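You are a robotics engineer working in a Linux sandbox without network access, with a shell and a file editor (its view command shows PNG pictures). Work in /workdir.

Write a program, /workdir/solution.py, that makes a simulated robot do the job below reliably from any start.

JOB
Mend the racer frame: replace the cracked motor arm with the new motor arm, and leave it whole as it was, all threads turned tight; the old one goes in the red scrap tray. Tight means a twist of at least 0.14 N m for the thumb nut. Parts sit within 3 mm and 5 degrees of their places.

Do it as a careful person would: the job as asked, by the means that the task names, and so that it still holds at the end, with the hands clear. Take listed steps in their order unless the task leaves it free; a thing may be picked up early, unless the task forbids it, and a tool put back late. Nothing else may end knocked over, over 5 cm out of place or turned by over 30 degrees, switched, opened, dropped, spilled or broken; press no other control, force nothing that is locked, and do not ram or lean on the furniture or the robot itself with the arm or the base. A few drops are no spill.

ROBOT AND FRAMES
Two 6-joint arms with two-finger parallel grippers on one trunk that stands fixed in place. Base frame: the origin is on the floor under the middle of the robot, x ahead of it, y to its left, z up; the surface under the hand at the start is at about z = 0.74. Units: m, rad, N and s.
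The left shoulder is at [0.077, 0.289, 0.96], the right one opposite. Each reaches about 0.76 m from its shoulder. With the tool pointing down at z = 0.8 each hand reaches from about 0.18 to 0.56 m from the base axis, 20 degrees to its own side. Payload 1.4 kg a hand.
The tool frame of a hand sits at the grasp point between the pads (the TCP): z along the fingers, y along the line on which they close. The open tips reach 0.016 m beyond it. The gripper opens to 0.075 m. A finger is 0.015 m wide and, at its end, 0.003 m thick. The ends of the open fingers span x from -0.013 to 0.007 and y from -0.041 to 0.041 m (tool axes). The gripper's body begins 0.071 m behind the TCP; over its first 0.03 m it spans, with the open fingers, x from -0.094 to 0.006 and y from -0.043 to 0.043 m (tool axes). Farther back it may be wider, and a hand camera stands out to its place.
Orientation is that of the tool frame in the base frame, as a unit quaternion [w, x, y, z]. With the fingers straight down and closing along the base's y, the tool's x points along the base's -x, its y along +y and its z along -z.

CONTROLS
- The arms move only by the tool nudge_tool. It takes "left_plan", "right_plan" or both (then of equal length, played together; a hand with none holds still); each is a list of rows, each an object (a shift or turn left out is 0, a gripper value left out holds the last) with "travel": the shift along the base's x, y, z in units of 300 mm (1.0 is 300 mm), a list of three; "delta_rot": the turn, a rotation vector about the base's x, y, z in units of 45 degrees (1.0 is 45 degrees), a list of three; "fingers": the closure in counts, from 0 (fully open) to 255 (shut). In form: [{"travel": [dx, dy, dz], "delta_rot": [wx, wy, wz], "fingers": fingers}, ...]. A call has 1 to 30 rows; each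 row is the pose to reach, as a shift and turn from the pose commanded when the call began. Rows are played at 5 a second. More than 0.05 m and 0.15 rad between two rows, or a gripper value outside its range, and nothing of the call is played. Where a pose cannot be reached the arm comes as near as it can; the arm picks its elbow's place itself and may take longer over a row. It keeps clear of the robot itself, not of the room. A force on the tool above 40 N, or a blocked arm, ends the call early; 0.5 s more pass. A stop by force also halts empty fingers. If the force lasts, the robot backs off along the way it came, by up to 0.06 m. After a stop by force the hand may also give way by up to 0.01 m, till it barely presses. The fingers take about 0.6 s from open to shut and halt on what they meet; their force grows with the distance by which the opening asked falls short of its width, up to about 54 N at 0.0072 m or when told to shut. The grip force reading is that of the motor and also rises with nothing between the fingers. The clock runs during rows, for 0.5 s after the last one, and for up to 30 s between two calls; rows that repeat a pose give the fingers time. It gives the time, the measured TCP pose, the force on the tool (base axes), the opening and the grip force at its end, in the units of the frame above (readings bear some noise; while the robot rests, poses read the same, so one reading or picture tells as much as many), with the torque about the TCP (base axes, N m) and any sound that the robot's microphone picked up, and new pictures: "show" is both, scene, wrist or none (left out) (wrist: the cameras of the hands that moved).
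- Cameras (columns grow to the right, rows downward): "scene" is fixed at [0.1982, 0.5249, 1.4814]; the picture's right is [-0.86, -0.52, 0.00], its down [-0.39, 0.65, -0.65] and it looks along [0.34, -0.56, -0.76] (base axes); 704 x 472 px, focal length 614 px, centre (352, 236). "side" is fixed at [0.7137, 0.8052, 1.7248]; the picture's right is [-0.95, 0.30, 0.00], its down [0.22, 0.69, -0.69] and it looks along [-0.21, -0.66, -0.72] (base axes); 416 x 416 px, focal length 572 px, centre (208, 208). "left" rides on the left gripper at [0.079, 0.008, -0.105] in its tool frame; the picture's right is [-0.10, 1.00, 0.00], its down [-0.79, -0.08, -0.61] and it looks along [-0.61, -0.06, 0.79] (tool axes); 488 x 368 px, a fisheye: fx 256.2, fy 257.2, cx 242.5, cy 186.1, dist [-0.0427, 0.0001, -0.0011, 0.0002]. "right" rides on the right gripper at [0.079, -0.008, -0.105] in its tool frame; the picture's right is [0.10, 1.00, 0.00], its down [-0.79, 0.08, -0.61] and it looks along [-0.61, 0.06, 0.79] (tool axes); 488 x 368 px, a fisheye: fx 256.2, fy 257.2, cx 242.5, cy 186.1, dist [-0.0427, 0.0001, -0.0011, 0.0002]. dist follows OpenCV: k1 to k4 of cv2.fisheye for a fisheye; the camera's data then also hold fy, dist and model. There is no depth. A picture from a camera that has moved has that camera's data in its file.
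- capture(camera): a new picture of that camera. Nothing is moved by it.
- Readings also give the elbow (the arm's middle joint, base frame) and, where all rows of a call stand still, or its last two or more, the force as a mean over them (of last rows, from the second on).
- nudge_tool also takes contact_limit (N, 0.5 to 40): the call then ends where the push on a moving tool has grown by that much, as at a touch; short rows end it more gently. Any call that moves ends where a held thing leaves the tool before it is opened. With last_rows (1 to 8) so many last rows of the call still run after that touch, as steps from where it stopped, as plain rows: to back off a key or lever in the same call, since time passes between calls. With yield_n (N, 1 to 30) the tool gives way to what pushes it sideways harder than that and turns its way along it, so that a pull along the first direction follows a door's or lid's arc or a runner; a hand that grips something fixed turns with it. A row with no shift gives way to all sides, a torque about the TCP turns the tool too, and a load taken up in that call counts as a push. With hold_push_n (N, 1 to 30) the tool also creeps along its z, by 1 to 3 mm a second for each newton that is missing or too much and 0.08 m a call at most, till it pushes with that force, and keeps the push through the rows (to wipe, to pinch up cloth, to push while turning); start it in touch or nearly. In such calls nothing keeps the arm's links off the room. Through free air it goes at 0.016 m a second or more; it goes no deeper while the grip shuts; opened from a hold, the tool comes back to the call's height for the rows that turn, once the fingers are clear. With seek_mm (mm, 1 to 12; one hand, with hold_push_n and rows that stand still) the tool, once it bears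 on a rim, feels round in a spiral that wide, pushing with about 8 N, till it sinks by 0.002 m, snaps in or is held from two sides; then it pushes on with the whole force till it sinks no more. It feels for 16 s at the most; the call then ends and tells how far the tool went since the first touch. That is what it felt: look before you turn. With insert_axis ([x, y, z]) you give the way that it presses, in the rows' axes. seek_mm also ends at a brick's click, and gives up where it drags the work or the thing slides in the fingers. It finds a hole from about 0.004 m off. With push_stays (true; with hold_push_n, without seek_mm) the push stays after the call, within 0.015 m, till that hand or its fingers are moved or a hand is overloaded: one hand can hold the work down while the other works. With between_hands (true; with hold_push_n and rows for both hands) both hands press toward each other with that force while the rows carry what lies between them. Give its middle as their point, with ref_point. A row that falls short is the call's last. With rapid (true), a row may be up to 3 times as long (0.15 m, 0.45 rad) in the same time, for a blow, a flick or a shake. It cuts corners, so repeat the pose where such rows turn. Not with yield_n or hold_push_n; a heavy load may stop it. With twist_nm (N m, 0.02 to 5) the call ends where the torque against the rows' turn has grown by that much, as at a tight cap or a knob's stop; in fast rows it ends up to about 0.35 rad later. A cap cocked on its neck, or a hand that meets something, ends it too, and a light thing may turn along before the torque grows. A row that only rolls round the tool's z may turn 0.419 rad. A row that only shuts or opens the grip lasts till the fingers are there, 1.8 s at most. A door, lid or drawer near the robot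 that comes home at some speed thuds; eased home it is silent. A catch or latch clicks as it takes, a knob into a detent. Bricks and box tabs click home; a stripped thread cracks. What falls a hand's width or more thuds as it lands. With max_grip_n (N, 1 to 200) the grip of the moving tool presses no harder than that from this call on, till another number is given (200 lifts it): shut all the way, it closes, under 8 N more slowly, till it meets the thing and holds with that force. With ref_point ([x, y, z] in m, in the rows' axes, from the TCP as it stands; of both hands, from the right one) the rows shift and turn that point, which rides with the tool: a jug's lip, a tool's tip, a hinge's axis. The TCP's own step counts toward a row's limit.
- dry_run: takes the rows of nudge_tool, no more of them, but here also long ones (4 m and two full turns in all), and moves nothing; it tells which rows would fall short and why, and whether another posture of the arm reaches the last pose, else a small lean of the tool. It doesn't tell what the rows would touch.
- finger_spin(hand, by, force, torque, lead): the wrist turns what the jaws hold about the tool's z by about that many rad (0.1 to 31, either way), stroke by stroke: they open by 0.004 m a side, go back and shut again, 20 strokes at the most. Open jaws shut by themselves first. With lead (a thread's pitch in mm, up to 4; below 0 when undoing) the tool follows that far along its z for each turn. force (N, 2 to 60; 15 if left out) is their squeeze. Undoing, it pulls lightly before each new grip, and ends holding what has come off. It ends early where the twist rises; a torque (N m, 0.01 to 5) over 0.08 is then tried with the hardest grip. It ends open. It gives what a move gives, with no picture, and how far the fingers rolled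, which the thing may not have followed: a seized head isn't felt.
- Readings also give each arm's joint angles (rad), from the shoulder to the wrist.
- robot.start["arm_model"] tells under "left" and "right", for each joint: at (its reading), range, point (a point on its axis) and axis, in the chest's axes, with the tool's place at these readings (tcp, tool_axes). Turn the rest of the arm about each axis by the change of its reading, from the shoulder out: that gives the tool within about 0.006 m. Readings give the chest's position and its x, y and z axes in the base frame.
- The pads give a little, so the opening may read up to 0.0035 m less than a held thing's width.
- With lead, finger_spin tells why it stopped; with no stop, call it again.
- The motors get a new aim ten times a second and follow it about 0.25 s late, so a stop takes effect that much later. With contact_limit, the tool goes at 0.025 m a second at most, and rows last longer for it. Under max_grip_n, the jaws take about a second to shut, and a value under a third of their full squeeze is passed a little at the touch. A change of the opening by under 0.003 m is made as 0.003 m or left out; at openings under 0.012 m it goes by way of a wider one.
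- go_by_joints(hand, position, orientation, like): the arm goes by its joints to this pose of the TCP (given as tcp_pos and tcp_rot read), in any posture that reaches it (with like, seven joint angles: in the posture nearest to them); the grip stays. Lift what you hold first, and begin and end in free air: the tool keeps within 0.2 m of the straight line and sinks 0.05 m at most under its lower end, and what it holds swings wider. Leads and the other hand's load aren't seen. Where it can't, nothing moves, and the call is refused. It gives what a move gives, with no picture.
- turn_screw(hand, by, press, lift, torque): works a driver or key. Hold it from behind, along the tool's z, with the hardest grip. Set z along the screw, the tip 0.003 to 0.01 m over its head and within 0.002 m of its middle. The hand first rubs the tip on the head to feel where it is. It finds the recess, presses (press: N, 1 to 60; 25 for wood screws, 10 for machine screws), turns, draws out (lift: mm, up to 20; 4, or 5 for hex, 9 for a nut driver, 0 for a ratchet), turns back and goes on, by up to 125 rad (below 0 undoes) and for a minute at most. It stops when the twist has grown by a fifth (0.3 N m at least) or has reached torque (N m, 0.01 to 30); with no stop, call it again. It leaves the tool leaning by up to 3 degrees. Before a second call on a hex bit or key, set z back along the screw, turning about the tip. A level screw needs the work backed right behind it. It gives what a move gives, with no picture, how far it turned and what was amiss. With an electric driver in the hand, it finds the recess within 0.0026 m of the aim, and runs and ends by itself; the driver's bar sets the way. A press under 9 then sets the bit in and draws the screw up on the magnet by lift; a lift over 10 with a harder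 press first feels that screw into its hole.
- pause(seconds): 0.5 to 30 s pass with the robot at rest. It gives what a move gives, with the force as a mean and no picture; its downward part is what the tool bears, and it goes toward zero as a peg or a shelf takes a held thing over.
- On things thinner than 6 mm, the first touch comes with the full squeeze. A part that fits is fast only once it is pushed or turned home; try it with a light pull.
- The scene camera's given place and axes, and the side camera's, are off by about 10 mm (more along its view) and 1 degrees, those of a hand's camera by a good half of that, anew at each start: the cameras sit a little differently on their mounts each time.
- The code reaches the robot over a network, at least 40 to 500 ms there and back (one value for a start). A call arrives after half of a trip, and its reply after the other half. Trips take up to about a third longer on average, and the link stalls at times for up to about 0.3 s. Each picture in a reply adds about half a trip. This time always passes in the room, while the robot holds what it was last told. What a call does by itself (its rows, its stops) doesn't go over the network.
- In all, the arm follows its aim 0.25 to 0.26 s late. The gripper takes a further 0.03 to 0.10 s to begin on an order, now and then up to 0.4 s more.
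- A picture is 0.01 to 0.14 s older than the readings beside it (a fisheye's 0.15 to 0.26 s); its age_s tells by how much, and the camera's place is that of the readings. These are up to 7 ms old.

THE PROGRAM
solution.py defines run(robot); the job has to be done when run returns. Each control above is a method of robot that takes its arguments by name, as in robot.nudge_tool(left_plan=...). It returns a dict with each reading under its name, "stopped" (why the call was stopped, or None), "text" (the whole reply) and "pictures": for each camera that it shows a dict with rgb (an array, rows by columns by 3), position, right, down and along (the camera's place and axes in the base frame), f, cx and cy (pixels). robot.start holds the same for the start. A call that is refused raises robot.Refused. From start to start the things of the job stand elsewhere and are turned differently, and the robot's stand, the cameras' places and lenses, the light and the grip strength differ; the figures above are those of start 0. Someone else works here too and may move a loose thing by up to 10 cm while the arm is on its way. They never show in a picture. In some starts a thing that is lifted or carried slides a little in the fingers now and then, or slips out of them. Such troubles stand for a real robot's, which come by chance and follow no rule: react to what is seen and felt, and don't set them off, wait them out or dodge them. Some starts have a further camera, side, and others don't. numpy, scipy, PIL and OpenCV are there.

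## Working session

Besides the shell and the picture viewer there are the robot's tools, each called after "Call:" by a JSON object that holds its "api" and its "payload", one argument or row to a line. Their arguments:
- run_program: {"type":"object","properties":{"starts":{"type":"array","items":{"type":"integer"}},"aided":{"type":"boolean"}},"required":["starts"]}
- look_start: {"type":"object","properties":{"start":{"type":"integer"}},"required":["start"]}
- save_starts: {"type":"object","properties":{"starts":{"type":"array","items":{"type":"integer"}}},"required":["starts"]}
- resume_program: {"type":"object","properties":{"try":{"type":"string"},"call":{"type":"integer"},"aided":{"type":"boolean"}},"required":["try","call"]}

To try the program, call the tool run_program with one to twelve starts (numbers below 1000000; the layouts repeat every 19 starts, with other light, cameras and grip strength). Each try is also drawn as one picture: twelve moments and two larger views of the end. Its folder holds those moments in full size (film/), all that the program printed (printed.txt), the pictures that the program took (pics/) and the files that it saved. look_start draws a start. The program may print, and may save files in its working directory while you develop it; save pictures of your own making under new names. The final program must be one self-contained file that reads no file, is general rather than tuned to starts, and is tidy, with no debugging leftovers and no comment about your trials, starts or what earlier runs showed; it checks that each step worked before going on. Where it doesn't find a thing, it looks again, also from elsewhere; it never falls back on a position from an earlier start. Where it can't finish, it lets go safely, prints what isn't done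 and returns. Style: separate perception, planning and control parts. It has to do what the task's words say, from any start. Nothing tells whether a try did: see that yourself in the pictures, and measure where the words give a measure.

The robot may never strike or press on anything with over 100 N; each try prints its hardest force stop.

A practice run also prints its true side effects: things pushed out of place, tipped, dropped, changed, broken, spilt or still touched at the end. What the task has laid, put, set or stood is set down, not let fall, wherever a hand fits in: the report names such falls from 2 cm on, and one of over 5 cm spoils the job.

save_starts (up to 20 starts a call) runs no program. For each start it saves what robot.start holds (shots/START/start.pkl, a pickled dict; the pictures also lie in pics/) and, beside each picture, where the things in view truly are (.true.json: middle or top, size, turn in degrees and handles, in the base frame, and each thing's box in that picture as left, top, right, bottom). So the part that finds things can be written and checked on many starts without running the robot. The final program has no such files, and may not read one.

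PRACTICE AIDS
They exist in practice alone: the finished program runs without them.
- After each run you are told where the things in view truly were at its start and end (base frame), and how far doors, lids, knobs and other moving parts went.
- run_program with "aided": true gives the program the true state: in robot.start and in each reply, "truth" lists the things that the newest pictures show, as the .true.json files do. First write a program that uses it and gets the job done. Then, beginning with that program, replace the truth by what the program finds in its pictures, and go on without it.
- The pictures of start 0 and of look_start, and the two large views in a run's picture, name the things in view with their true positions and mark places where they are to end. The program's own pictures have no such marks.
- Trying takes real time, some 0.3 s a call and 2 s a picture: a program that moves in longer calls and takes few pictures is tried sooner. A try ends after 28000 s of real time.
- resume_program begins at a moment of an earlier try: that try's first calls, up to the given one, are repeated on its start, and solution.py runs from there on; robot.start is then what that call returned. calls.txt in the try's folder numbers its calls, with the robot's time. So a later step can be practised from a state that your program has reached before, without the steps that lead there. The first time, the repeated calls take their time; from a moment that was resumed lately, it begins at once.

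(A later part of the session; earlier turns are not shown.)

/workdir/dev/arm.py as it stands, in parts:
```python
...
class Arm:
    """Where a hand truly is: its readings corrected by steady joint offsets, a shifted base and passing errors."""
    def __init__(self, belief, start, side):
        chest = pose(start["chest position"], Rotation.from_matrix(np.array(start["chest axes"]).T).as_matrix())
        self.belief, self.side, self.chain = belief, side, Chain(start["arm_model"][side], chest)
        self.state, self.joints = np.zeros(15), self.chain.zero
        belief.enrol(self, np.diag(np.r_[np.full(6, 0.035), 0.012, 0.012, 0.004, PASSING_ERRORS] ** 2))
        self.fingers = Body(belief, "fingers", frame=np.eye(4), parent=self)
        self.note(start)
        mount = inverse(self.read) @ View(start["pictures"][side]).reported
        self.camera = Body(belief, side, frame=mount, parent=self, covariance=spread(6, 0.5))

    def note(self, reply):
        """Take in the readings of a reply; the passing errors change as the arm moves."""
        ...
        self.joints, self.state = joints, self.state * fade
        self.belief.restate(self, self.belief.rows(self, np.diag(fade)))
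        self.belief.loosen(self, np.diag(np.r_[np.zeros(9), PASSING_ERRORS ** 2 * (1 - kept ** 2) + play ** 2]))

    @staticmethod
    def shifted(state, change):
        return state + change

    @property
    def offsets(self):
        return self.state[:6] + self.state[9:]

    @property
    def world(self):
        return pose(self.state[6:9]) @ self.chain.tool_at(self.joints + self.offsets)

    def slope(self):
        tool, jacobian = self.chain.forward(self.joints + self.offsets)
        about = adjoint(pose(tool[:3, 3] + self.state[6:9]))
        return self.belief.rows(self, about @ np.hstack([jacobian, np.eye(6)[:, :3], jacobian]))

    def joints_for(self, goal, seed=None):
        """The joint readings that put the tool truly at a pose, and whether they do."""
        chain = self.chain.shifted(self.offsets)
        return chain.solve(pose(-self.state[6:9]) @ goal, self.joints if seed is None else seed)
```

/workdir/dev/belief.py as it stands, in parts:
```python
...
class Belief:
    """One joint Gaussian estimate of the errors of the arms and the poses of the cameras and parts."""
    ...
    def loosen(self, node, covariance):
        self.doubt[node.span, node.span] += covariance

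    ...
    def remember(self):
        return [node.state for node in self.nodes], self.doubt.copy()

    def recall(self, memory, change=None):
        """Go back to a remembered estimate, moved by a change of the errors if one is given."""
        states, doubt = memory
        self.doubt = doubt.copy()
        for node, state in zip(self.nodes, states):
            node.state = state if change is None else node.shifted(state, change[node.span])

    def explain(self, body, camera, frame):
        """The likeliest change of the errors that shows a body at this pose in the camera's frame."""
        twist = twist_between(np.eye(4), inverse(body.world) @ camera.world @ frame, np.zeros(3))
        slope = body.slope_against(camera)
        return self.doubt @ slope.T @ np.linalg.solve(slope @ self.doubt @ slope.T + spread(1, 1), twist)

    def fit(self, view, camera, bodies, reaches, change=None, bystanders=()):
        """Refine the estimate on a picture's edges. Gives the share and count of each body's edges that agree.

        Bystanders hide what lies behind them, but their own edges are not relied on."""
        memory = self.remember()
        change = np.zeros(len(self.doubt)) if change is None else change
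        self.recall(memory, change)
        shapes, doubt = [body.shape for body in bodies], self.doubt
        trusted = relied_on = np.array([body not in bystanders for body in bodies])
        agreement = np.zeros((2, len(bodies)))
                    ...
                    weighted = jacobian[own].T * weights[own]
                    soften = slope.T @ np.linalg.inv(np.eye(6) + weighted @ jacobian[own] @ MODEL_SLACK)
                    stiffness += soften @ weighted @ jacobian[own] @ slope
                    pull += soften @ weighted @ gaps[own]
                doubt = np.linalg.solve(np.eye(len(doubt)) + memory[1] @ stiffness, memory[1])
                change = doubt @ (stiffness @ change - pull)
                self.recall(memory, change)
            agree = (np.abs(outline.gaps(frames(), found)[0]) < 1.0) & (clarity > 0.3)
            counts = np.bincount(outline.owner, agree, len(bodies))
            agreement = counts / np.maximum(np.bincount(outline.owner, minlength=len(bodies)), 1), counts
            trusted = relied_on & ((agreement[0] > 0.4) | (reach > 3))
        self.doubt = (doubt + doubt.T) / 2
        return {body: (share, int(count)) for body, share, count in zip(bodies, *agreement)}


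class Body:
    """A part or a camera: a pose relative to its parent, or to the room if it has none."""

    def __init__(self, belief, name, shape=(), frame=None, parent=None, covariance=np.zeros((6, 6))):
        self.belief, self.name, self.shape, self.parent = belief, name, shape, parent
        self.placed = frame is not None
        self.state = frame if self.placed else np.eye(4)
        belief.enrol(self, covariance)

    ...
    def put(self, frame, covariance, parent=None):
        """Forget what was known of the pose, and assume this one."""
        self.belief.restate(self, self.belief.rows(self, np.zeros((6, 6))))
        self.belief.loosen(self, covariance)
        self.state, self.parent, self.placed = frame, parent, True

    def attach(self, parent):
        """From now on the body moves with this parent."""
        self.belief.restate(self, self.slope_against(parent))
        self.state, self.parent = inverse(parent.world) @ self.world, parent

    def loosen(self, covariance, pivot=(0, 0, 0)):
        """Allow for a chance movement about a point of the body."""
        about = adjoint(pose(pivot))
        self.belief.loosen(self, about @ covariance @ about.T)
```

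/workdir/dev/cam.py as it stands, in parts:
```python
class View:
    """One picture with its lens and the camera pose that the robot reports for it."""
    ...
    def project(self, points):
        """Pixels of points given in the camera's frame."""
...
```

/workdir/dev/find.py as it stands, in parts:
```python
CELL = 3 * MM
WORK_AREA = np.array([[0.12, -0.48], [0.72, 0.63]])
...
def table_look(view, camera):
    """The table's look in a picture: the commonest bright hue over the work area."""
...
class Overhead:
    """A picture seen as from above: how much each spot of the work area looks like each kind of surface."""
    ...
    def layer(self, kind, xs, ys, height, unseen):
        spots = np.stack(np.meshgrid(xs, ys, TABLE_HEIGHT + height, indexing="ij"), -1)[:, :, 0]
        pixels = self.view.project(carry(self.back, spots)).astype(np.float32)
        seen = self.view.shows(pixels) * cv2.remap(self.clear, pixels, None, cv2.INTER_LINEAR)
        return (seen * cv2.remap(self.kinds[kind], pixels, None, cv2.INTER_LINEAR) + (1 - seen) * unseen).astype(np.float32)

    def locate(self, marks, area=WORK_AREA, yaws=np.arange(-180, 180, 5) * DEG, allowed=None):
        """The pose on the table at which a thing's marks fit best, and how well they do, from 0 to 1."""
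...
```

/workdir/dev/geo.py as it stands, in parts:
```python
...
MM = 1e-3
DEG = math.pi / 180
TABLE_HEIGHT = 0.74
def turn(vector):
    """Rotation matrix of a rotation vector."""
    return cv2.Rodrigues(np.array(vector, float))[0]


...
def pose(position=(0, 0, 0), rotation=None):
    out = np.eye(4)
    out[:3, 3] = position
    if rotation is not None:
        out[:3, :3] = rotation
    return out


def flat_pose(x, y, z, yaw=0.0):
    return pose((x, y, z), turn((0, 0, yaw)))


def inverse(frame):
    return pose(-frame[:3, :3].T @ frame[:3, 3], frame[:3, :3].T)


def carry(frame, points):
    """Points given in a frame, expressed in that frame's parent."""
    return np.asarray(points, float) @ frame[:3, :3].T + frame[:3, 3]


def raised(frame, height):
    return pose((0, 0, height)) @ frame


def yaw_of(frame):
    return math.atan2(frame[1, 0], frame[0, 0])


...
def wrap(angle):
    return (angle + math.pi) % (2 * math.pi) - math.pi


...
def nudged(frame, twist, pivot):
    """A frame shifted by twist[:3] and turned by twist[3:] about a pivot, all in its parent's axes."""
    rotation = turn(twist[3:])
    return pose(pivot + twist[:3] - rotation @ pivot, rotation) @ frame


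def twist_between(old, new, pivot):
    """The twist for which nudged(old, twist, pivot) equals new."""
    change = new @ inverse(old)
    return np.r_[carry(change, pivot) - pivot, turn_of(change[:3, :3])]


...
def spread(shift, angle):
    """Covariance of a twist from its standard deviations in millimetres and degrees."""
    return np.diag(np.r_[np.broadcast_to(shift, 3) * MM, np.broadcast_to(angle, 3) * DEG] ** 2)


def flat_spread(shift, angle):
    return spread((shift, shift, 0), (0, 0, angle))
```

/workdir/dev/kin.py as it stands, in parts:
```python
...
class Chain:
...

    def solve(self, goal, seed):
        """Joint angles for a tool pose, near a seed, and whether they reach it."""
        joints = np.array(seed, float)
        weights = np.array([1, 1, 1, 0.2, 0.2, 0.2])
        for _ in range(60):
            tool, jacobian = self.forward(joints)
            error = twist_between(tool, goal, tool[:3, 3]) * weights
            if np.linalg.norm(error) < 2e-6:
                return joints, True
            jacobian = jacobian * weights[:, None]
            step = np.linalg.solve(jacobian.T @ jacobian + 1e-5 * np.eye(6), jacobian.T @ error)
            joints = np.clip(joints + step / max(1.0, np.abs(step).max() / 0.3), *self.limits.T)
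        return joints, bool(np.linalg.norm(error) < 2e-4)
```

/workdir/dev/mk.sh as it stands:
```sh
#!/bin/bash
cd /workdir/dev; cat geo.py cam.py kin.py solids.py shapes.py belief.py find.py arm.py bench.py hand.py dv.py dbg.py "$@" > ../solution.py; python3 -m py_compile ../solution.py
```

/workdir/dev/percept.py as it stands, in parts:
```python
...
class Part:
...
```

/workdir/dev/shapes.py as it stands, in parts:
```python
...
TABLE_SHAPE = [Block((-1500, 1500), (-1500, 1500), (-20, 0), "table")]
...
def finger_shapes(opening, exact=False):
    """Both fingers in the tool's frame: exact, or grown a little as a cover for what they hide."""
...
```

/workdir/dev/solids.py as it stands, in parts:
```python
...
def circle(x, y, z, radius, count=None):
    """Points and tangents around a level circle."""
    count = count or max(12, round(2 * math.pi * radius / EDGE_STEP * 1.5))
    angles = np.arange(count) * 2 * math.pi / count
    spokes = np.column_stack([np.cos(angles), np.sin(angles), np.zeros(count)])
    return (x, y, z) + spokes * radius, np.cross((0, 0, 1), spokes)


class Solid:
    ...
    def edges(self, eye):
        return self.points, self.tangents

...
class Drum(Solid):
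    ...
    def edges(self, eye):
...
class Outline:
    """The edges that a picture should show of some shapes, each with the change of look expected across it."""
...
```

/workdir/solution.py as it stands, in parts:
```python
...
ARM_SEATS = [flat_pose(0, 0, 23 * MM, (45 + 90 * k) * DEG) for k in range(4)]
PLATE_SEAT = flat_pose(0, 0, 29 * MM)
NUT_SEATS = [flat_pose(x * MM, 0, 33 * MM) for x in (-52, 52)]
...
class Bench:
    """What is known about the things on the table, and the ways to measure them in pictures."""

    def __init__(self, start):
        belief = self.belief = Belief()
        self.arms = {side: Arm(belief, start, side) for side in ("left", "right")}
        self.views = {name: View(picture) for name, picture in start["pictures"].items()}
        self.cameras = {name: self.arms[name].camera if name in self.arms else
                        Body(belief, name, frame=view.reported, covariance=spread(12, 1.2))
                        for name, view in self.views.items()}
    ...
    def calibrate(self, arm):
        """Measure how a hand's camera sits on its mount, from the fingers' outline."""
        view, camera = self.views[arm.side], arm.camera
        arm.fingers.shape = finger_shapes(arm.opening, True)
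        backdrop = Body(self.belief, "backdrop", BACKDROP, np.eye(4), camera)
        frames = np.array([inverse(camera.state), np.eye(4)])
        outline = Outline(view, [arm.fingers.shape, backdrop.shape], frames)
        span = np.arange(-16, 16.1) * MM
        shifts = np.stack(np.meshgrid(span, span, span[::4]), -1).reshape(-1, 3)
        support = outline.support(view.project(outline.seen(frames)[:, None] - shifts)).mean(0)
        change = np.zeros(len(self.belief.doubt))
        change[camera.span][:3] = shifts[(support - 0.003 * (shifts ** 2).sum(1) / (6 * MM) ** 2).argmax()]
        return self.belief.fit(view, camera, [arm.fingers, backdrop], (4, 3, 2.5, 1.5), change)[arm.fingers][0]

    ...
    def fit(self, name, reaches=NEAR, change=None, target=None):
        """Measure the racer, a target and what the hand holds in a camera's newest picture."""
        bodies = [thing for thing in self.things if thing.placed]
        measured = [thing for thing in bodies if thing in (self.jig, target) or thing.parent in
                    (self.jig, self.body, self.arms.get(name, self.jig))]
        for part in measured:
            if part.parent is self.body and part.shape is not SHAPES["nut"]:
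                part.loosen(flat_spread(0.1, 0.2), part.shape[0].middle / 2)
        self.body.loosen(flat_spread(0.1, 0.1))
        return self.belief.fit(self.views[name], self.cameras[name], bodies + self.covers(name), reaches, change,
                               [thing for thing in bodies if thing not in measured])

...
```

```bash
cd /workdir/dev; cat > t21.py <<'EOF'
import pickle,numpy as np
np.set_printoptions(linewidth=220,suppress=True,precision=1)
R={}
for s in (4,3):
    out=pickle.load(open(f'/workdir/runs/012_start{s}/out.pkl','rb'))
    for k,mode,es in out:
        R.setdefault(mode,[]).append(es)
        if s==4 and len(es)>7: print(k,mode,' '.join('(%.1f %.1f %.1f)'%tuple(e[:3]) for e in es))
for m,l in R.items():
    for tol in (0.4,0.6,0.8):
        n=[next((i for i,e in enumerate(es) if np.hypot(*e[:2])<tol and abs(e[2])<2.5),12) for es in l]
        print(m,tol,'mean %.1f'%np.mean(n),'fail',sum(x==12 for x in n),'of',len(n))
print('first',np.percentile([np.hypot(*es[0][:2]) for l in R.values() for es in l],[50,75,90,100]),np.percentile([es[0][2] for l in R.values() for es in l],[0,10,50,90,100]))
EOF
python3 t21.py
```

```text
0 all.5 (0.9 -0.9 2.0) (1.2 0.7 0.3) (0.7 -0.4 0.4) (-1.2 -0.2 0.4) (-0.9 -0.1 0.8) (-0.3 0.5 -1.7) (-1.2 0.4 -2.4) (2.6 -0.8 3.8) (1.9 -0.0 1.5)
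0 all.5 (0.5 0.5 2.8) (1.3 -1.2 3.1) (-0.2 1.1 0.7) (3.1 -1.2 3.4) (-0.4 -0.0 2.2) (-0.7 0.4 -0.6) (0.1 -0.4 2.1) (0.2 -0.0 1.8)
0 all.5 (-0.7 -0.6 -0.2) (-0.3 -0.4 -0.1) (0.5 -0.2 -1.2) (-2.2 0.8 -1.8) (-0.7 -0.9 -0.1) (-0.2 0.9 -0.1) (2.3 -1.2 1.4) (2.9 -0.4 3.9) (2.8 -0.8 3.8)
0 all.5 (1.1 -0.4 0.6) (1.4 -0.4 1.6) (-0.8 -1.8 -2.1) (1.0 0.2 1.7) (1.9 0.6 2.0) (-1.8 -0.1 -1.9) (0.8 0.4 0.6) (0.3 -0.8 0.3) (-0.1 0.5 -0.7)
0 all.2 (0.8 -0.6 -0.8) (0.7 -0.8 -0.6) (-2.1 0.6 -0.6) (3.0 -1.1 4.8) (3.3 -1.2 0.5) (1.3 -0.5 0.5) (0.7 -0.2 2.3) (0.6 -0.5 2.1) (0.6 -0.1 2.2)
0 all.2 (-0.8 0.6 0.2) (0.7 1.4 1.4) (0.2 -0.8 1.6) (0.5 0.3 1.2) (0.2 0.4 -0.5) (-1.8 0.3 -3.6) (1.8 -0.8 3.9) (-1.8 0.4 -0.8) (-1.7 0.5 -1.0)
0 wrist.5 (-0.5 1.0 -1.4) (3.5 -0.5 2.7) (3.1 -0.8 2.6) (-5.9 2.1 -8.6) (1.6 -0.3 3.9) (-0.5 0.3 0.3) (-0.5 0.2 0.1) (-0.3 0.6 0.2) (-0.3 0.4 0.2)
0 wrist.5 (-0.1 0.3 -3.1) (0.8 0.5 1.2) (-0.2 0.4 0.9) (3.1 -0.4 4.7) (-0.6 -0.1 -0.7) (-0.2 0.7 -1.0) (0.5 -0.2 -1.3) (-1.9 0.5 -2.7) (-1.5 0.9 -2.4)
0 wrist.5 (-0.4 0.3 -1.1) (-0.6 -0.1 -2.2) (0.7 0.3 -1.4) (-0.6 1.3 -2.3) (0.6 -0.3 1.5) (-3.0 1.8 0.2) (-1.5 -0.2 0.9) (0.2 -0.3 1.5)
0 wrist.5 (-0.2 -0.6 -4.2) (-0.0 -0.1 -2.8) (1.0 -0.5 0.4) (-1.1 0.2 0.1) (-0.5 -0.0 0.2) (-0.4 0.6 0.1) (-0.7 -0.5 0.2) (0.1 0.8 0.3) (-0.1 0.3 0.5)
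0 wrist.5 (0.7 0.6 0.9) (1.3 -0.2 4.1) (1.3 -0.1 4.1) (-1.2 0.6 -0.8) (0.3 0.4 -3.5) (1.9 -0.1 0.7) (1.6 -0.1 3.3) (1.6 -0.2 1.9) (0.5 0.4 1.0)
0 wrist.2 (0.8 0.1 -1.5) (-0.2 0.3 -1.5) (-0.1 0.8 -0.7) (0.3 0.8 -0.3) (0.4 0.0 -0.7) (-1.8 1.3 -3.3) (-0.3 -0.3 -2.0) (-0.2 0.2 -1.9)
0 wrist.2 (-0.6 -0.7 -0.9) (-0.4 -0.5 -0.9) (1.9 -0.5 0.5) (-1.4 0.1 -1.5) (-0.9 0.5 -1.6) (-0.8 0.1 -1.9) (0.8 -0.4 0.2) (-0.7 -0.1 0.1) (-0.6 -0.2 0.2)
1 all.5 (1.7 0.1 -0.5) (1.2 -1.4 4.0) (1.3 -0.6 3.5) (0.0 0.3 -2.6) (1.1 -0.6 -0.3) (1.7 -0.2 1.8) (1.9 -1.4 1.7) (-0.2 -0.1 -0.1)
1 all.5 (2.0 -0.4 1.3) (-0.9 0.6 -1.2) (-1.6 -0.3 -1.0) (0.6 0.0 0.4) (1.6 -0.6 0.7) (-0.4 0.4 0.5) (0.2 -0.5 0.1) (0.5 0.3 0.6) (0.3 -1.3 -1.6)
1 all.5 (-1.8 0.0 -2.2) (-1.2 -0.1 -1.4) (2.6 -1.8 4.0) (2.3 -0.9 2.4) (0.7 -0.3 0.5) (-0.6 0.6 -1.2) (0.2 -0.5 0.2) (0.5 0.3 0.1) (0.3 -1.0 -0.1)
1 all.5 (2.8 -0.9 3.1) (2.5 -1.4 2.8) (-2.0 0.9 -2.2) (-1.5 0.9 -1.1) (1.2 0.4 0.2) (-0.5 0.8 0.0) (2.4 -0.4 2.2) (0.9 -1.0 1.0) (1.4 0.3 1.1)
1 all.5 (2.4 -0.5 1.9) (1.5 -1.2 -0.4) (1.7 -0.3 -0.2) (0.4 -0.3 1.2) (1.2 -0.9 1.2) (-0.3 0.3 0.0) (0.5 0.3 0.0) (0.3 0.3 0.1) (1.7 -1.0 1.6)
1 all.5 (1.7 -0.6 0.8) (-0.3 0.7 0.0) (-0.1 0.5 -0.1) (0.0 -0.5 -1.5) (1.6 -0.6 1.7) (0.5 0.9 0.5) (1.4 -1.1 0.8) (1.1 0.2 0.4) (0.4 -0.5 0.2)
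1 all.2 (1.6 -1.6 3.2) (1.6 -1.8 2.9) (-0.4 -0.3 0.5) (1.3 -1.0 1.8) (1.1 -0.1 1.3) (-0.0 1.2 0.1) (-0.2 0.5 0.1) (-0.3 0.3 0.0) (-0.3 0.1 0.0)
1 all.2 (1.3 0.1 -2.1) (1.1 -0.8 -0.7) (-0.5 0.3 1.7) (-1.6 1.1 1.0) (4.1 -2.3 4.6) (1.6 -0.8 1.9) (-0.9 0.6 -0.1) (0.4 1.7 0.3) (-0.4 -0.2 0.2)
1 wrist.5 (-0.3 1.2 -2.4) (0.1 1.3 -0.8) (3.2 -1.6 1.3) (2.5 -0.7 1.2) (-0.6 -0.2 1.5) (1.9 -0.1 0.7) (1.5 -0.3 0.7) (-0.3 -0.1 0.7)
1 wrist.5 (1.4 -0.1 0.2) (-0.8 0.4 0.6) (0.5 0.2 0.6) (-0.2 0.8 0.6) (0.7 -0.1 1.0) (0.1 0.5 -0.0) (-0.7 -0.7 0.3) (-0.0 0.3 0.4)
1 wrist.5 (1.6 -0.4 -0.4) (0.7 -0.3 -0.4) (0.6 -0.0 -0.5) (-2.5 1.5 -0.7) (-1.1 0.6 -0.7) (0.8 0.4 -0.3) (0.0 -0.7 -0.9) (-0.1 0.2 -1.3)
1 wrist.5 (-0.9 1.0 -1.5) (0.8 0.1 -0.3) (0.5 0.1 -0.7) (-0.5 0.5 -0.5) (0.4 1.0 -0.6) (-0.4 -0.1 -0.5) (0.9 0.5 -0.2) (-0.4 -0.2 -0.4) (0.1 1.1 -0.6)
1 wrist.5 (1.3 0.7 -1.8) (1.0 0.5 -1.9) (-1.2 0.4 -2.2) (0.5 -0.4 -2.1) (-0.4 1.1 -1.2) (0.7 -0.1 -1.2) (-0.3 0.6 -1.7) (1.3 -0.3 -1.8) (0.8 -0.4 -2.2)
1 wrist.2 (1.3 -0.7 3.1) (0.8 0.1 1.6) (-1.0 0.6 1.5) (-0.8 0.2 1.5) (-0.8 0.2 1.4) (0.3 -0.6 0.9) (-0.0 -0.7 0.8) (-0.2 0.9 1.4) (-0.7 0.3 1.1)
1 wrist.2 (-0.3 -0.0 -3.9) (-1.1 0.6 -1.9) (2.1 -0.9 -0.8) (1.3 -0.6 -1.0) (-0.0 0.5 -0.8) (-0.1 -0.8 -0.8) (1.6 -1.0 0.9) (1.3 -1.0 1.1) (-1.6 1.0 0.6)
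all.5 0.4 mean 6.4 fail 11 of 32
all.5 0.6 mean 3.3 fail 1 of 32
all.5 0.8 mean 2.3 fail 1 of 32
all.2 0.4 mean 4.8 fail 5 of 32
all.2 0.6 mean 3.3 fail 3 of 32
all.2 0.8 mean 1.8 fail 0 of 32
wrist.5 0.4 mean 5.2 fail 6 of 32
wrist.5 0.6 mean 3.1 fail 3 of 32
wrist.5 0.8 mean 1.8 fail 0 of 32
wrist.2 0.4 mean 4.6 fail 4 of 32
wrist.2 0.6 mean 3.1 fail 3 of 32
wrist.2 0.8 mean 1.6 fail 0 of 32
first [1.  1.5 2.1 3.4] [-5.4 -3.  -1.1  2.   4.8]
```

```bash
cd /workdir/dev; python3 - <<'EOF'
s=open('belief.py').read()
s=s.replace('''"""Refine the estimate on a picture's edges. Gives the share and count of each body's edges that agree.''','''"""Refine the estimate on a picture's edges. Gives how many of each body's edges agree, and how many should.''')
s=s.replace('''            counts = np.bincount(outline.owner, agree, len(bodies))
            agreement = counts / np.maximum(np.bincount(outline.owner, minlength=len(bodies)), 1), counts
            trusted = relied_on & ((agreement[0] > 0.4) | (reach > 3))
        self.doubt = (doubt + doubt.T) / 2
        return {body: (share, int(count)) for body, share, count in zip(bodies, *agreement)}''','''            agreement = np.array([np.bincount(outline.owner, counted, len(bodies)) for counted in (agree, None)])
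            trusted = relied_on & ((agreement[0] > 0.4 * agreement[1]) | (reach > 3))
        self.doubt = (doubt + doubt.T) / 2
        return dict(zip(bodies, agreement.T))''')
s=s.replace('''    def __init__(self, belief, name, shape=(), frame=None, parent=None, covariance=np.zeros((6, 6))):
        self.belief, self.name, self.shape, self.parent = belief, name, shape, parent
''','''    def __init__(self, belief, shape=(), frame=None, parent=None, covariance=np.zeros((6, 6))):
        self.belief, self.shape, self.parent = belief, shape, parent
''')
s+='''class Part(Body):
    """A body that can be picked up or moved."""

    def __init__(self, belief, kind):
        super().__init__(belief, kind.shape)
        self.kind = kind

    def spine(self):
        return carry(self.world, [(x * MM, 0, 0) for x in self.kind.spine])

    def holes(self):
        return np.array([(x * MM, 0, 0) for x in self.kind.holes])


'''
open('belief.py','w').write(s)
s=open('arm.py').read()
s=s.replace('Body(belief, "fingers", frame','Body(belief, frame').replace('Body(belief, side, frame','Body(belief, frame')
s=s.replace('''    @property
    def world(self):
        return pose(self.state[6:9]) @ self.chain.tool_at(self.joints + self.offsets)
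''','''    def world_at(self, joints):
        return pose(self.state[6:9]) @ self.chain.tool_at(joints + self.offsets)

    @property
    def world(self):
        return self.world_at(self.joints)
''')
s=s.replace('''    def joints_for(self, goal, seed=None):
        """The joint readings that put the tool truly at a pose, and whether they do."""
        chain = self.chain.shifted(self.offsets)
        return chain.solve(pose(-self.state[6:9]) @ goal, self.joints if seed is None else seed)
''','''    def joints_for(self, goal, seed=None):
        """The joint readings that put the tool truly at a pose, and whether they do."""
        chain = self.chain.shifted(self.offsets)
        return chain.solve(pose(-self.state[6:9]) @ goal, chain.guess(goal) if seed is None else seed)
''')
open('arm.py','w').write(s)
s=open('kin.py').read()
s=s.replace('''    def solve(self, goal, seed):''','''    def guess(self, goal):
        """Rough joint angles for a pose: the first and the last joint turned as its bearing and heading ask."""
        bearings = [math.atan2(*(frame[:2, 3] - self.points[0, :2])[::-1]) for frame in (self.tool, goal)]
        swing = wrap(bearings[1] - bearings[0])
        joints = self.zero.copy()
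        joints[0] += swing * np.sign(self.axes[0, 2])
        joints[5] = wrap(joints[5] + (yaw_of(goal) - yaw_of(self.tool) - swing) * np.sign(self.axes[5, 2]))
        return np.clip(joints, *self.limits.T)

    def solve(self, goal, seed):''')
open('kin.py','w').write(s)
EOF
cat > bench.py <<'EOF'
WIDE, NEAR = (10, 8, 6, 4, 2.5, 1.5), (6, 4, 2.5, 1.5)


def borne_out(counts, share=0.55, least=12):
    """Whether enough of the expected edges were found in a picture."""
    return counts[0] >= max(least, share * counts[1])


class Bench:
    """What is known about the things on the table, and the ways to measure them in pictures."""

    def __init__(self, start):
        belief = self.belief = Belief()
        self.arms = {side: Arm(belief, start, side) for side in ("left", "right")}
        self.views = {name: View(picture) for name, picture in start["pictures"].items()}
        self.fixed_cameras = [name for name in self.views if name not in self.arms]
        self.cameras = {name: self.arms[name].camera if name in self.arms else
                        Body(belief, frame=view.reported, covariance=spread(12, 1.2)) for name, view in self.views.items()}
        self.tables = {name: table_look(view, view.reported) for name, view in self.views.items()}
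        self.table = Body(belief, TABLE_SHAPE, flat_pose(0, 0, TABLE_HEIGHT))
        self.jig, self.body = Body(belief, JIG_SHAPE), Body(belief, BODY_SHAPE)
        self.fitted = [Part(belief, ARM) for _ in ARM_SEATS]
        self.nuts = [Part(belief, NUT) for _ in NUT_SEATS]
        self.plate, self.spare, self.tray = Part(belief, PLATE), Part(belief, ARM), Part(belief, TRAY)
        self.parts = [*self.fitted, *self.nuts, self.plate, self.spare, self.tray]
        for arm in self.arms.values():
            self.calibrate(arm)

    def calibrate(self, arm):
        """Measure how a hand's camera sits on its mount, from the fingers' outline."""
        view, camera = self.views[arm.side], arm.camera
        arm.fingers.shape = finger_shapes(arm.opening, True)
        backdrop = Body(self.belief, BACKDROP_SHAPE, np.eye(4), camera)
        frames = np.array([inverse(camera.state), np.eye(4)])
        outline = Outline(view, [arm.fingers.shape, backdrop.shape], frames)
        span = np.arange(-16, 16.1) * MM
        shifts = np.stack(np.meshgrid(span, span, span[::4]), -1).reshape(-1, 3)
        support = outline.support(view.project(outline.seen(frames)[:, None] - shifts)).mean(0)
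        change = np.zeros(len(self.belief.doubt))
        change[camera.span][:3] = shifts[(support - 0.003 * (shifts ** 2).sum(1) / (6 * MM) ** 2).argmax()]
        self.belief.fit(view, camera, [arm.fingers, backdrop], (4, 3, 2.5, 1.5), change)

    @property
    def things(self):
        return [thing for thing in (self.table, self.jig, self.body, *self.parts) if thing.placed]

    @property
    def racer(self):
        return [thing for thing in self.things if thing is self.jig or thing.parent in (self.jig, self.body)]

    def load_of(self, name):
        """The part in the hand that carries this camera, if there is one."""
        return next((part for part in self.parts if name in self.arms and part.parent is self.arms[name]), None)

    def covers(self, name):
        if name not in self.arms:
            return []
        self.arms[name].fingers.shape = finger_shapes(self.arms[name].opening)
        return [self.arms[name].fingers]

    def overhead(self, name):
        load = [self.load_of(name)] if self.load_of(name) else []
        return Overhead(self.views[name], self.cameras[name].world, self.tables[name], self.covers(name) + load)

    def fit(self, name, reaches, target=None, change=None):
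        """Measure the racer, a target and what the hand holds in a camera's newest picture."""
        measured = [*self.racer, target, self.load_of(name)]
        for part in self.parts:
            if part.parent is self.body and part.kind is not NUT:
                part.loosen(flat_spread(0.1, 0.2), part.holes().mean(0))
        self.body.loosen(flat_spread(0.1, 0.1))
        return self.belief.fit(self.views[name], self.cameras[name], self.things + self.covers(name), reaches, change,
                               [thing for thing in self.things if thing not in measured])

    def find_racer(self, name):
        """Search a picture for the whole racer. Gives whether it was found."""
        score, frame = self.overhead(name).locate(RACER_MARKS, WORK_AREA, np.arange(-90, 90, 5) * DEG)
        self.jig.put(frame, flat_spread(40, 6))
        self.body.put(np.eye(4), flat_spread(0.5, 0.4), self.jig)
        for part, seat in zip(self.fitted, ARM_SEATS):
            part.put(seat, flat_spread(0.4, 0.5), self.body)
        self.plate.put(PLATE_SEAT, flat_spread(0.4, 0.3), self.body)
        for nut, seat in zip(self.nuts, NUT_SEATS):
            nut.put(seat, spread(0.2, 0), self.body)
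        return self.register(name)

    def register(self, name):
        """Bring a picture in line with the racer, which may show well away from where it is expected."""
        centre, camera = self.jig.world, self.cameras[name]
        marks = {look: spots for look, spots in RACER_MARKS.items() if look != "green" or self.plate.parent is self.body}
        _, frame = self.overhead(name).locate(marks, centre[:2, 3] + [[-0.11], [0.11]], yaw_of(centre) + np.arange(-15, 16, 3) * DEG)
        memory = self.belief.remember()
        seen = self.fit(name, WIDE, change=self.belief.explain(self.jig, camera, inverse(camera.world) @ frame))
        if not borne_out(sum(seen[thing] for thing in self.racer), least=60):
            self.belief.recall(memory)
            return False
        return True

    def find_cracked(self):
        """The fitted arm that bears the red tape, or None if no picture shows it clearly."""
        scores = np.zeros(len(self.fitted))
        for name in self.views:
            overhead = self.overhead(name)
            for k, part in enumerate(self.fitted):
                x, y, z = carry(part.world, (79 * MM, 0, 6 * MM))
                scores[k] = max(scores[k], overhead.layer("red", [x - CELL, x, x + CELL], [y - CELL, y, y + CELL], z - TABLE_HEIGHT, 0).mean())
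        if scores.max() < 0.5 or np.sort(scores)[-2] > 0.25:
            return None
        cracked = self.fitted[scores.argmax()]
        cracked.kind, cracked.shape = CRACKED, CRACKED.shape
        return cracked

    def observe(self, name, target=None, reaches=NEAR):
        """Update the estimate from a camera's newest picture. Gives whether the target shows where it is expected."""
        load, loose = self.load_of(name), target is not None and target not in self.racer
        if load:
            load.loosen(spread(0.1, 0.2), np.array(load.kind.spot) * MM)
        memory = self.belief.remember()
        if loose:
            target.loosen(flat_spread(0.7, 1), target.holes().mean(0))
        seen = self.fit(name, reaches, target)
        if loose and not borne_out(seen[target]):
            self.belief.recall(memory)
            self.fit(name, reaches)
        self.seen = seen
        return target is None or borne_out(seen[target] if loose else sum(seen[thing] for thing in self.racer))

    def search(self, name, part, rejected=()):
        """Search a picture for a part that lies on the table. Gives how well its marks fit, and its rough pose."""
        taken = [*rejected, *(other.world[:2, 3] for other in self.parts if other.placed and other is not part
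                              and other.kind.holes == part.kind.holes and other.kind is not TRAY)]
        yaws = np.arange(0, 360 / part.kind.symmetry, 5) * DEG if part.kind.symmetry else [0.0]

        def allowed(spots):
            return np.all([np.linalg.norm(spots - spot, axis=-1) > 15 * MM for spot in taken], axis=0)

        score, frame = self.overhead(name).locate(part.kind.marks, WORK_AREA, yaws, allowed)
        if part.kind.symmetry == 2 and abs(wrap(yaw_of(frame) - yaw_of(part.world))) > 90 * DEG:
            frame = frame @ flat_pose(0, 0, 0, math.pi)
        return score, frame

    def room(self, names, ignored):
        """Grid lines over the work area, and the distance from each crossing to what isn't bare table."""
        xs, ys = (np.arange(low, high, CELL) for low, high in WORK_AREA.T)
        bare = np.max([self.overhead(name).layer("table", xs, ys, 0, 0) for name in names], axis=0)
        bare = np.pad(cv2.medianBlur(bare, 3)[1:-1, 1:-1] > 0.5, 1).astype(np.uint8)
        for part in self.parts:
            if part.placed and part is not ignored:
                for i, j in np.round((part.spine()[:, :2] - WORK_AREA[0]) / CELL).astype(int):
                    cv2.circle(bare, (int(j), int(i)), 3, 0, -1)
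        return xs, ys, cv2.distanceTransform(bare, cv2.DIST_L2, 5) * CELL


EOF
cat > plan.py <<'EOF'
TOOL_DOWN = np.diag([-1.0, 1.0, -1.0])
LEANS = np.array([10, 0, 20, -10, 30]) * DEG
FINGER_GAP = 9 * MM
JOINT_MARGIN = 0.06
# Corners of the gripper's body and of the hand's camera, in the tool's frame.
HAND_CORNERS = np.array([(x, y, -71) for x in (-94, -44, 6) for y in (-43, 0, 43)]
                        + [(79 + x, y, -105 + z) for x in (-20, 20) for y in (-28, 0, 28) for z in (-20, 20)]) * MM


def grip_pose(lean):
    """The tool's pose in a level frame at its fingertips; it leans so that the tips point away from the camera."""
    axes = turn((0, -lean, 0)) @ TOOL_DOWN
    position = -axes @ (-0.5 * MM, 0, 10 * MM)
    position[2] = (16 * math.cos(lean) + 5.5 * abs(math.sin(lean))) * MM
    return pose(position, axes)


def opening_for(part):
    return part.kind.width * MM + 2 * FINGER_GAP


@dataclass
class Hold:
    """How an arm takes a part: the fingers' heading in the part's frame, and their lean."""

    arm: Arm
    part: Part
    heading: float
    lean: float

    @property
    def frame(self):
        return flat_pose(*np.array(self.part.kind.spot) * MM, self.heading)

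    @property
    def tool(self):
        return self.frame @ grip_pose(self.lean)


@dataclass
class Sweep:
    """The headings between which a leaning hand can turn about a stud."""

    lean: float
    low: float
    high: float


class Planner:
    """Chooses holds, strokes and parking places that the arms reach without touching anything else."""

    def __init__(self, bench):
        self.bench = bench

    @staticmethod
    def ease(arm, tool, rise=0.015):
        """How far the joints stay from their limits at a tool pose and a little above it; negative if out of reach."""
        joints, reached = arm.joints_for(tool)
        if not reached:
            return -1.0
        above, reached = arm.joints_for(raised(tool, rise), joints)
        return min(map(arm.chain.margin, (joints, above))) - JOINT_MARGIN if reached else -1.0

    def fits(self, tool, part):
        """Whether the open hand stays clear of all things but the part."""
        rings = np.array([finger_rings(opening_for(part), side, 0) for side in (-1, 1)])
        fingers = np.vstack([(rings[:, :-1] + share * np.diff(rings, axis=1)).reshape(-1, 3) for share in (0, 0.25, 0.5, 0.75)])
        points = carry(tool, np.vstack([fingers, HAND_CORNERS]))
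        for thing in self.bench.things:
            if thing is not part and thing is not self.bench.table:
                local = carry(inverse(thing.world), points)
                if any((local @ solid.planes[:, :3].T + solid.planes[:, 3]).max(1).min() < -1 * MM for solid in thing.shape):
                    return False
        return points[len(fingers):, 2].min() > TABLE_HEIGHT + 10 * MM

    def rate(self, hold, frames):
        """How well a hold serves with its part at the best of some poses; negative if it doesn't."""
        rated = sorted(((self.ease(hold.arm, frame @ hold.tool), k) for k, frame in enumerate(frames)), reverse=True)
        return next((ease for ease, k in rated if ease > 0 and self.fits(frames[k] @ hold.tool, hold.part)), -1.0)

    def hold(self, part, arms, frame, goals=(), leans=LEANS):
        """The best hold for a part at a pose that also serves at one of the goals, or None."""
        headings = (0, math.pi) if part.kind.symmetry else np.arange(-180, 180, 20) * DEG
        for arm in arms:
            best, best_worth = None, -math.inf
            for hold in (Hold(arm, part, heading, lean) for lean in leans for heading in headings):
                ease = self.rate(hold, [frame])
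                if ease > 0 and len(goals):
                    ease = min(ease, self.rate(hold, goals))
                worth = min(ease, 0.25) - 0.2 * abs(hold.lean - LEANS[0]) - 0.02 * abs(wrap(yaw_of(frame) + hold.heading))
                if ease > 0 and worth > best_worth:
                    best, best_worth = hold, worth
            if best:
                return best
        return None

    def sweep(self, arm, seat):
        """The longest stroke about a stud, with no more lean than it takes."""
        headings = np.arange(-90, 91, 5) * DEG
        best = Sweep(0.0, 0.0, 0.0)
        for lean in np.arange(10, 31, 5) * DEG:
            tools = [flat_pose(*carry(seat, (0, 0, 7 * MM)), heading) @ grip_pose(lean) for heading in headings]
            steps = np.diff(np.r_[0, [self.ease(arm, tool, 0.006) > 0 for tool in tools], 0])
            for first, end in zip(np.flatnonzero(steps > 0), np.flatnonzero(steps < 0)):
                if headings[end - 1] - headings[first] > best.high - best.low + 12 * DEG:
                    best = Sweep(lean, headings[first], headings[end - 1])
        return best

    def parking(self, hold, room, acceptable=lambda frame: True):
        """A pose on bare table, near the racer, at which a held part can be set down; None if there is none."""
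        xs, ys, distances = room
        spots = np.stack(np.meshgrid(xs[::4], ys[::4], indexing="ij"), -1).reshape(-1, 2)
        spine = np.array([(x * MM, 0, 0) for x in hold.part.kind.spine])
        options = []
        for heading in np.arange(-90, 91, 30) * DEG:
            offsets = carry(flat_pose(0, 0, 0, heading - hold.heading), spine)[:, :2]
            cells = np.round((spots[:, None] + offsets - WORK_AREA[0]) / CELL).astype(int)
            free = distances[tuple(np.clip(cells, 0, np.array(distances.shape) - 1).T)].min(0)
            away = np.linalg.norm(spots + offsets.mean(0) - self.bench.jig.world[:2, 3], axis=1)
            costs = away - 4 * np.minimum(free, 0.055) + 0.03 * abs(heading)
            options += [(cost, *spot, heading) for cost, spot in zip(costs[free > 0.036], spots[free > 0.036])]
        for _, x, y, heading in sorted(options):
            frame = flat_pose(x, y, TABLE_HEIGHT, heading - hold.heading)
            near = np.linalg.norm(frame[:2, 3] - hold.arm.chain.points[0, :2]) < 0.48
            if near and self.rate(hold, [frame]) > 0.12 and acceptable(frame):
                return frame
        return None


EOF
cat > hand.py <<'EOF'
FULL_OPENING = 0.075
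TRAVEL_HEIGHT = TABLE_HEIGHT + 0.08
# How far each joint's command must lead the joint before friction lets it follow, in rad.
DEAD_BAND = np.array([5, 15, 11, 12, 8, 7]) * 1e-3


class Setback(Exception):
    """Something went wrong that trying again may mend."""


def between(start, goal, step, angle=0.1):
    """Poses from one pose to another in steps that slow down at the end."""
    twist = twist_between(start, goal, start[:3, 3])
    count = max(1, math.ceil(max(np.linalg.norm(twist[:3]) / step, np.linalg.norm(twist[3:]) / angle)))
    shares = np.arange(1, count + 1) / count
    if count > 1:
        shares = np.r_[shares[:-1], 1 - 0.4 / count, 1 - 0.12 / count, 1]
    return [nudged(start, twist * share, start[:3, 3]) for share in shares]


class Hand:
    """Commands one arm, and keeps track of the pose that it was last told to take."""

    def __init__(self, robot, bench, side):
        self.robot, self.bench, self.side, self.arm = robot, bench, side, bench.arms[side]
        self.reply, self.aim_joints, self.hold, self.resting = robot.start, self.arm.joints, None, False

    def _plan(self, rows):
        """Rows of joint angles and openings as the robot takes them, with long ones cut in pieces."""
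        tool_at, last, plan = self.arm.chain.tool_at, self.aim_joints, []
        for joints, opening in rows:
            twist = twist_between(tool_at(last), tool_at(joints), tool_at(last)[:3, 3])
            count = max(1, math.ceil(max(np.linalg.norm(twist[:3]) / 0.046, np.linalg.norm(twist[3:]) / 0.147)))
            plan += [(last + (joints - last) * k / count, opening) for k in range(1, count + 1)]
            last = joints
        return plan

    def _row(self, joints, opening):
        aim = self.arm.chain.tool_at(self.aim_joints)
        twist = twist_between(aim, self.arm.chain.tool_at(joints), aim[:3, 3])
        row = {"travel": (twist[:3] / 0.3).tolist(), "delta_rot": (twist[3:] / (45 * DEG)).tolist()}
        if opening is not None:
            row["fingers"] = int(round(255 * (1 - min(1.0, opening / FULL_OPENING))))
        return row

    def play(self, rows, show="wrist", **options):
        """Command a list of (joint angles, opening or None) rows, and take a picture at the end."""
        rows, self.resting = self._plan(rows), False
        while rows:
            batch, rows = rows[:30], rows[30:]
            self.reply = self.robot.nudge_tool(**{self.side + "_plan": [self._row(*row) for row in batch]},
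                                               show="none" if rows else show, **options)
            self.arm.note(self.reply)
            self.aim_joints = self.arm.joints if self.reply["stopped"] else batch[-1][0]
            if self.side in self.reply.get("pictures", {}):
                self.bench.views[self.side] = View(self.reply["pictures"][self.side])
            if self.hold and self.arm.opening < 0.6 * self.hold.part.kind.width * MM:
                part, self.hold = self.hold.part, None
                part.attach(None)
                part.placed = False
                raise Setback(f"the {part.kind.name} slipped out of the fingers")
            if self.reply["stopped"]:
                raise Setback(f"the {self.side} arm was stopped: {self.reply['stopped']}")

    def rows_along(self, poses, opening=None):
        """Rows through true tool poses, each joint led by its dead band in the way it is going."""
        rows, last = [], self.arm.joints
        for goal in poses:
            joints = self.arm.joints_for(goal, last)[0]
            rows.append((self.arm.chain.within(joints + DEAD_BAND * np.clip((joints - last) / 0.002, -1, 1)), opening))
            last = joints
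        return rows + rows[-1:]

    def glide(self, goal, step=0.01, opening=None):
        self.play(self.rows_along(between(self.arm.world, goal, step), opening))

    def lowest(self, tool):
        """The height of the fingertips or of the lowest point of the load, at a tool pose."""
        points = [(0, 0, 0.016)]
        if self.hold:
            points += list(carry(inverse(self.arm.world), self.hold.part.spine()))
        return carry(tool, points)[:, 2].min()

    def above(self, tool):
        return raised(tool, max(0.0, TRAVEL_HEIGHT - self.lowest(tool)))

    def travel(self, goal, opening=None):
        """Go up to a safe height and across, the way the joints turn, to above a pose."""
        start, end = self.above(self.arm.world), self.above(goal)
        first, last = self.arm.joints_for(start, self.arm.joints)[0], self.arm.joints_for(end)[0]
        count = math.ceil(np.abs(last - first).max() / 0.1) + 1
        shares = (1 - np.cos(np.arange(1, count) / count * math.pi)) / 4 + np.arange(1, count) / count / 2
        across = [self.above(self.arm.world_at(first + (last - first) * share)) for share in shares]
        rise = between(self.arm.world, start, 0.015)
        rows = self.rows_along(rise + across + [end] * 2)
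        self.play([(joints, opening if k >= len(rise) else None) for k, (joints, _) in enumerate(rows)])

    def steer(self, goal):
        """One small correction toward a pose: each joint is pushed on by what it still lacks."""
        miss = self.arm.joints_for(goal, self.arm.joints)[0] - self.arm.joints
        way = np.sign(miss) * (np.abs(miss) > 0.0008)
        lead = self.aim_joints - self.arm.joints
        lead = np.where(way, way * np.clip(way * lead, 0.25 * DEAD_BAND, 3 * DEAD_BAND), 0.8 * lead)
        self.play([(self.arm.chain.within(self.arm.joints + lead + 0.85 * miss), None)] * 2)

    def open(self, opening):
        self.hold = None
        self.play([(self.aim_joints, opening)] * 4)

    def shut(self, force):
        self.play([(self.aim_joints, 0.0)] * 7, max_grip_n=force)


EOF
python3 - <<'EOF'
s=open('/workdir/dev/hand.py').read()
s=s.replace('''        return rows + rows[-1:]

    def glide''','''        return rows + rows[-1:]

    def glide''')
open('/workdir/dev/hand.py','w').write(s)
s=open('/workdir/dev/kin.py').read()
s=s.replace('''    def guess(self''','''    def within(self, joints):
        return np.clip(joints, self.limits[:, 0] + 0.01, self.limits[:, 1] - 0.01)

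    def guess(self''').replace("        return np.clip(joints, *self.limits.T)\n","        return self.within(joints)\n")
open('/workdir/dev/kin.py','w').write(s)
EOF
```

```text
(no output)
```

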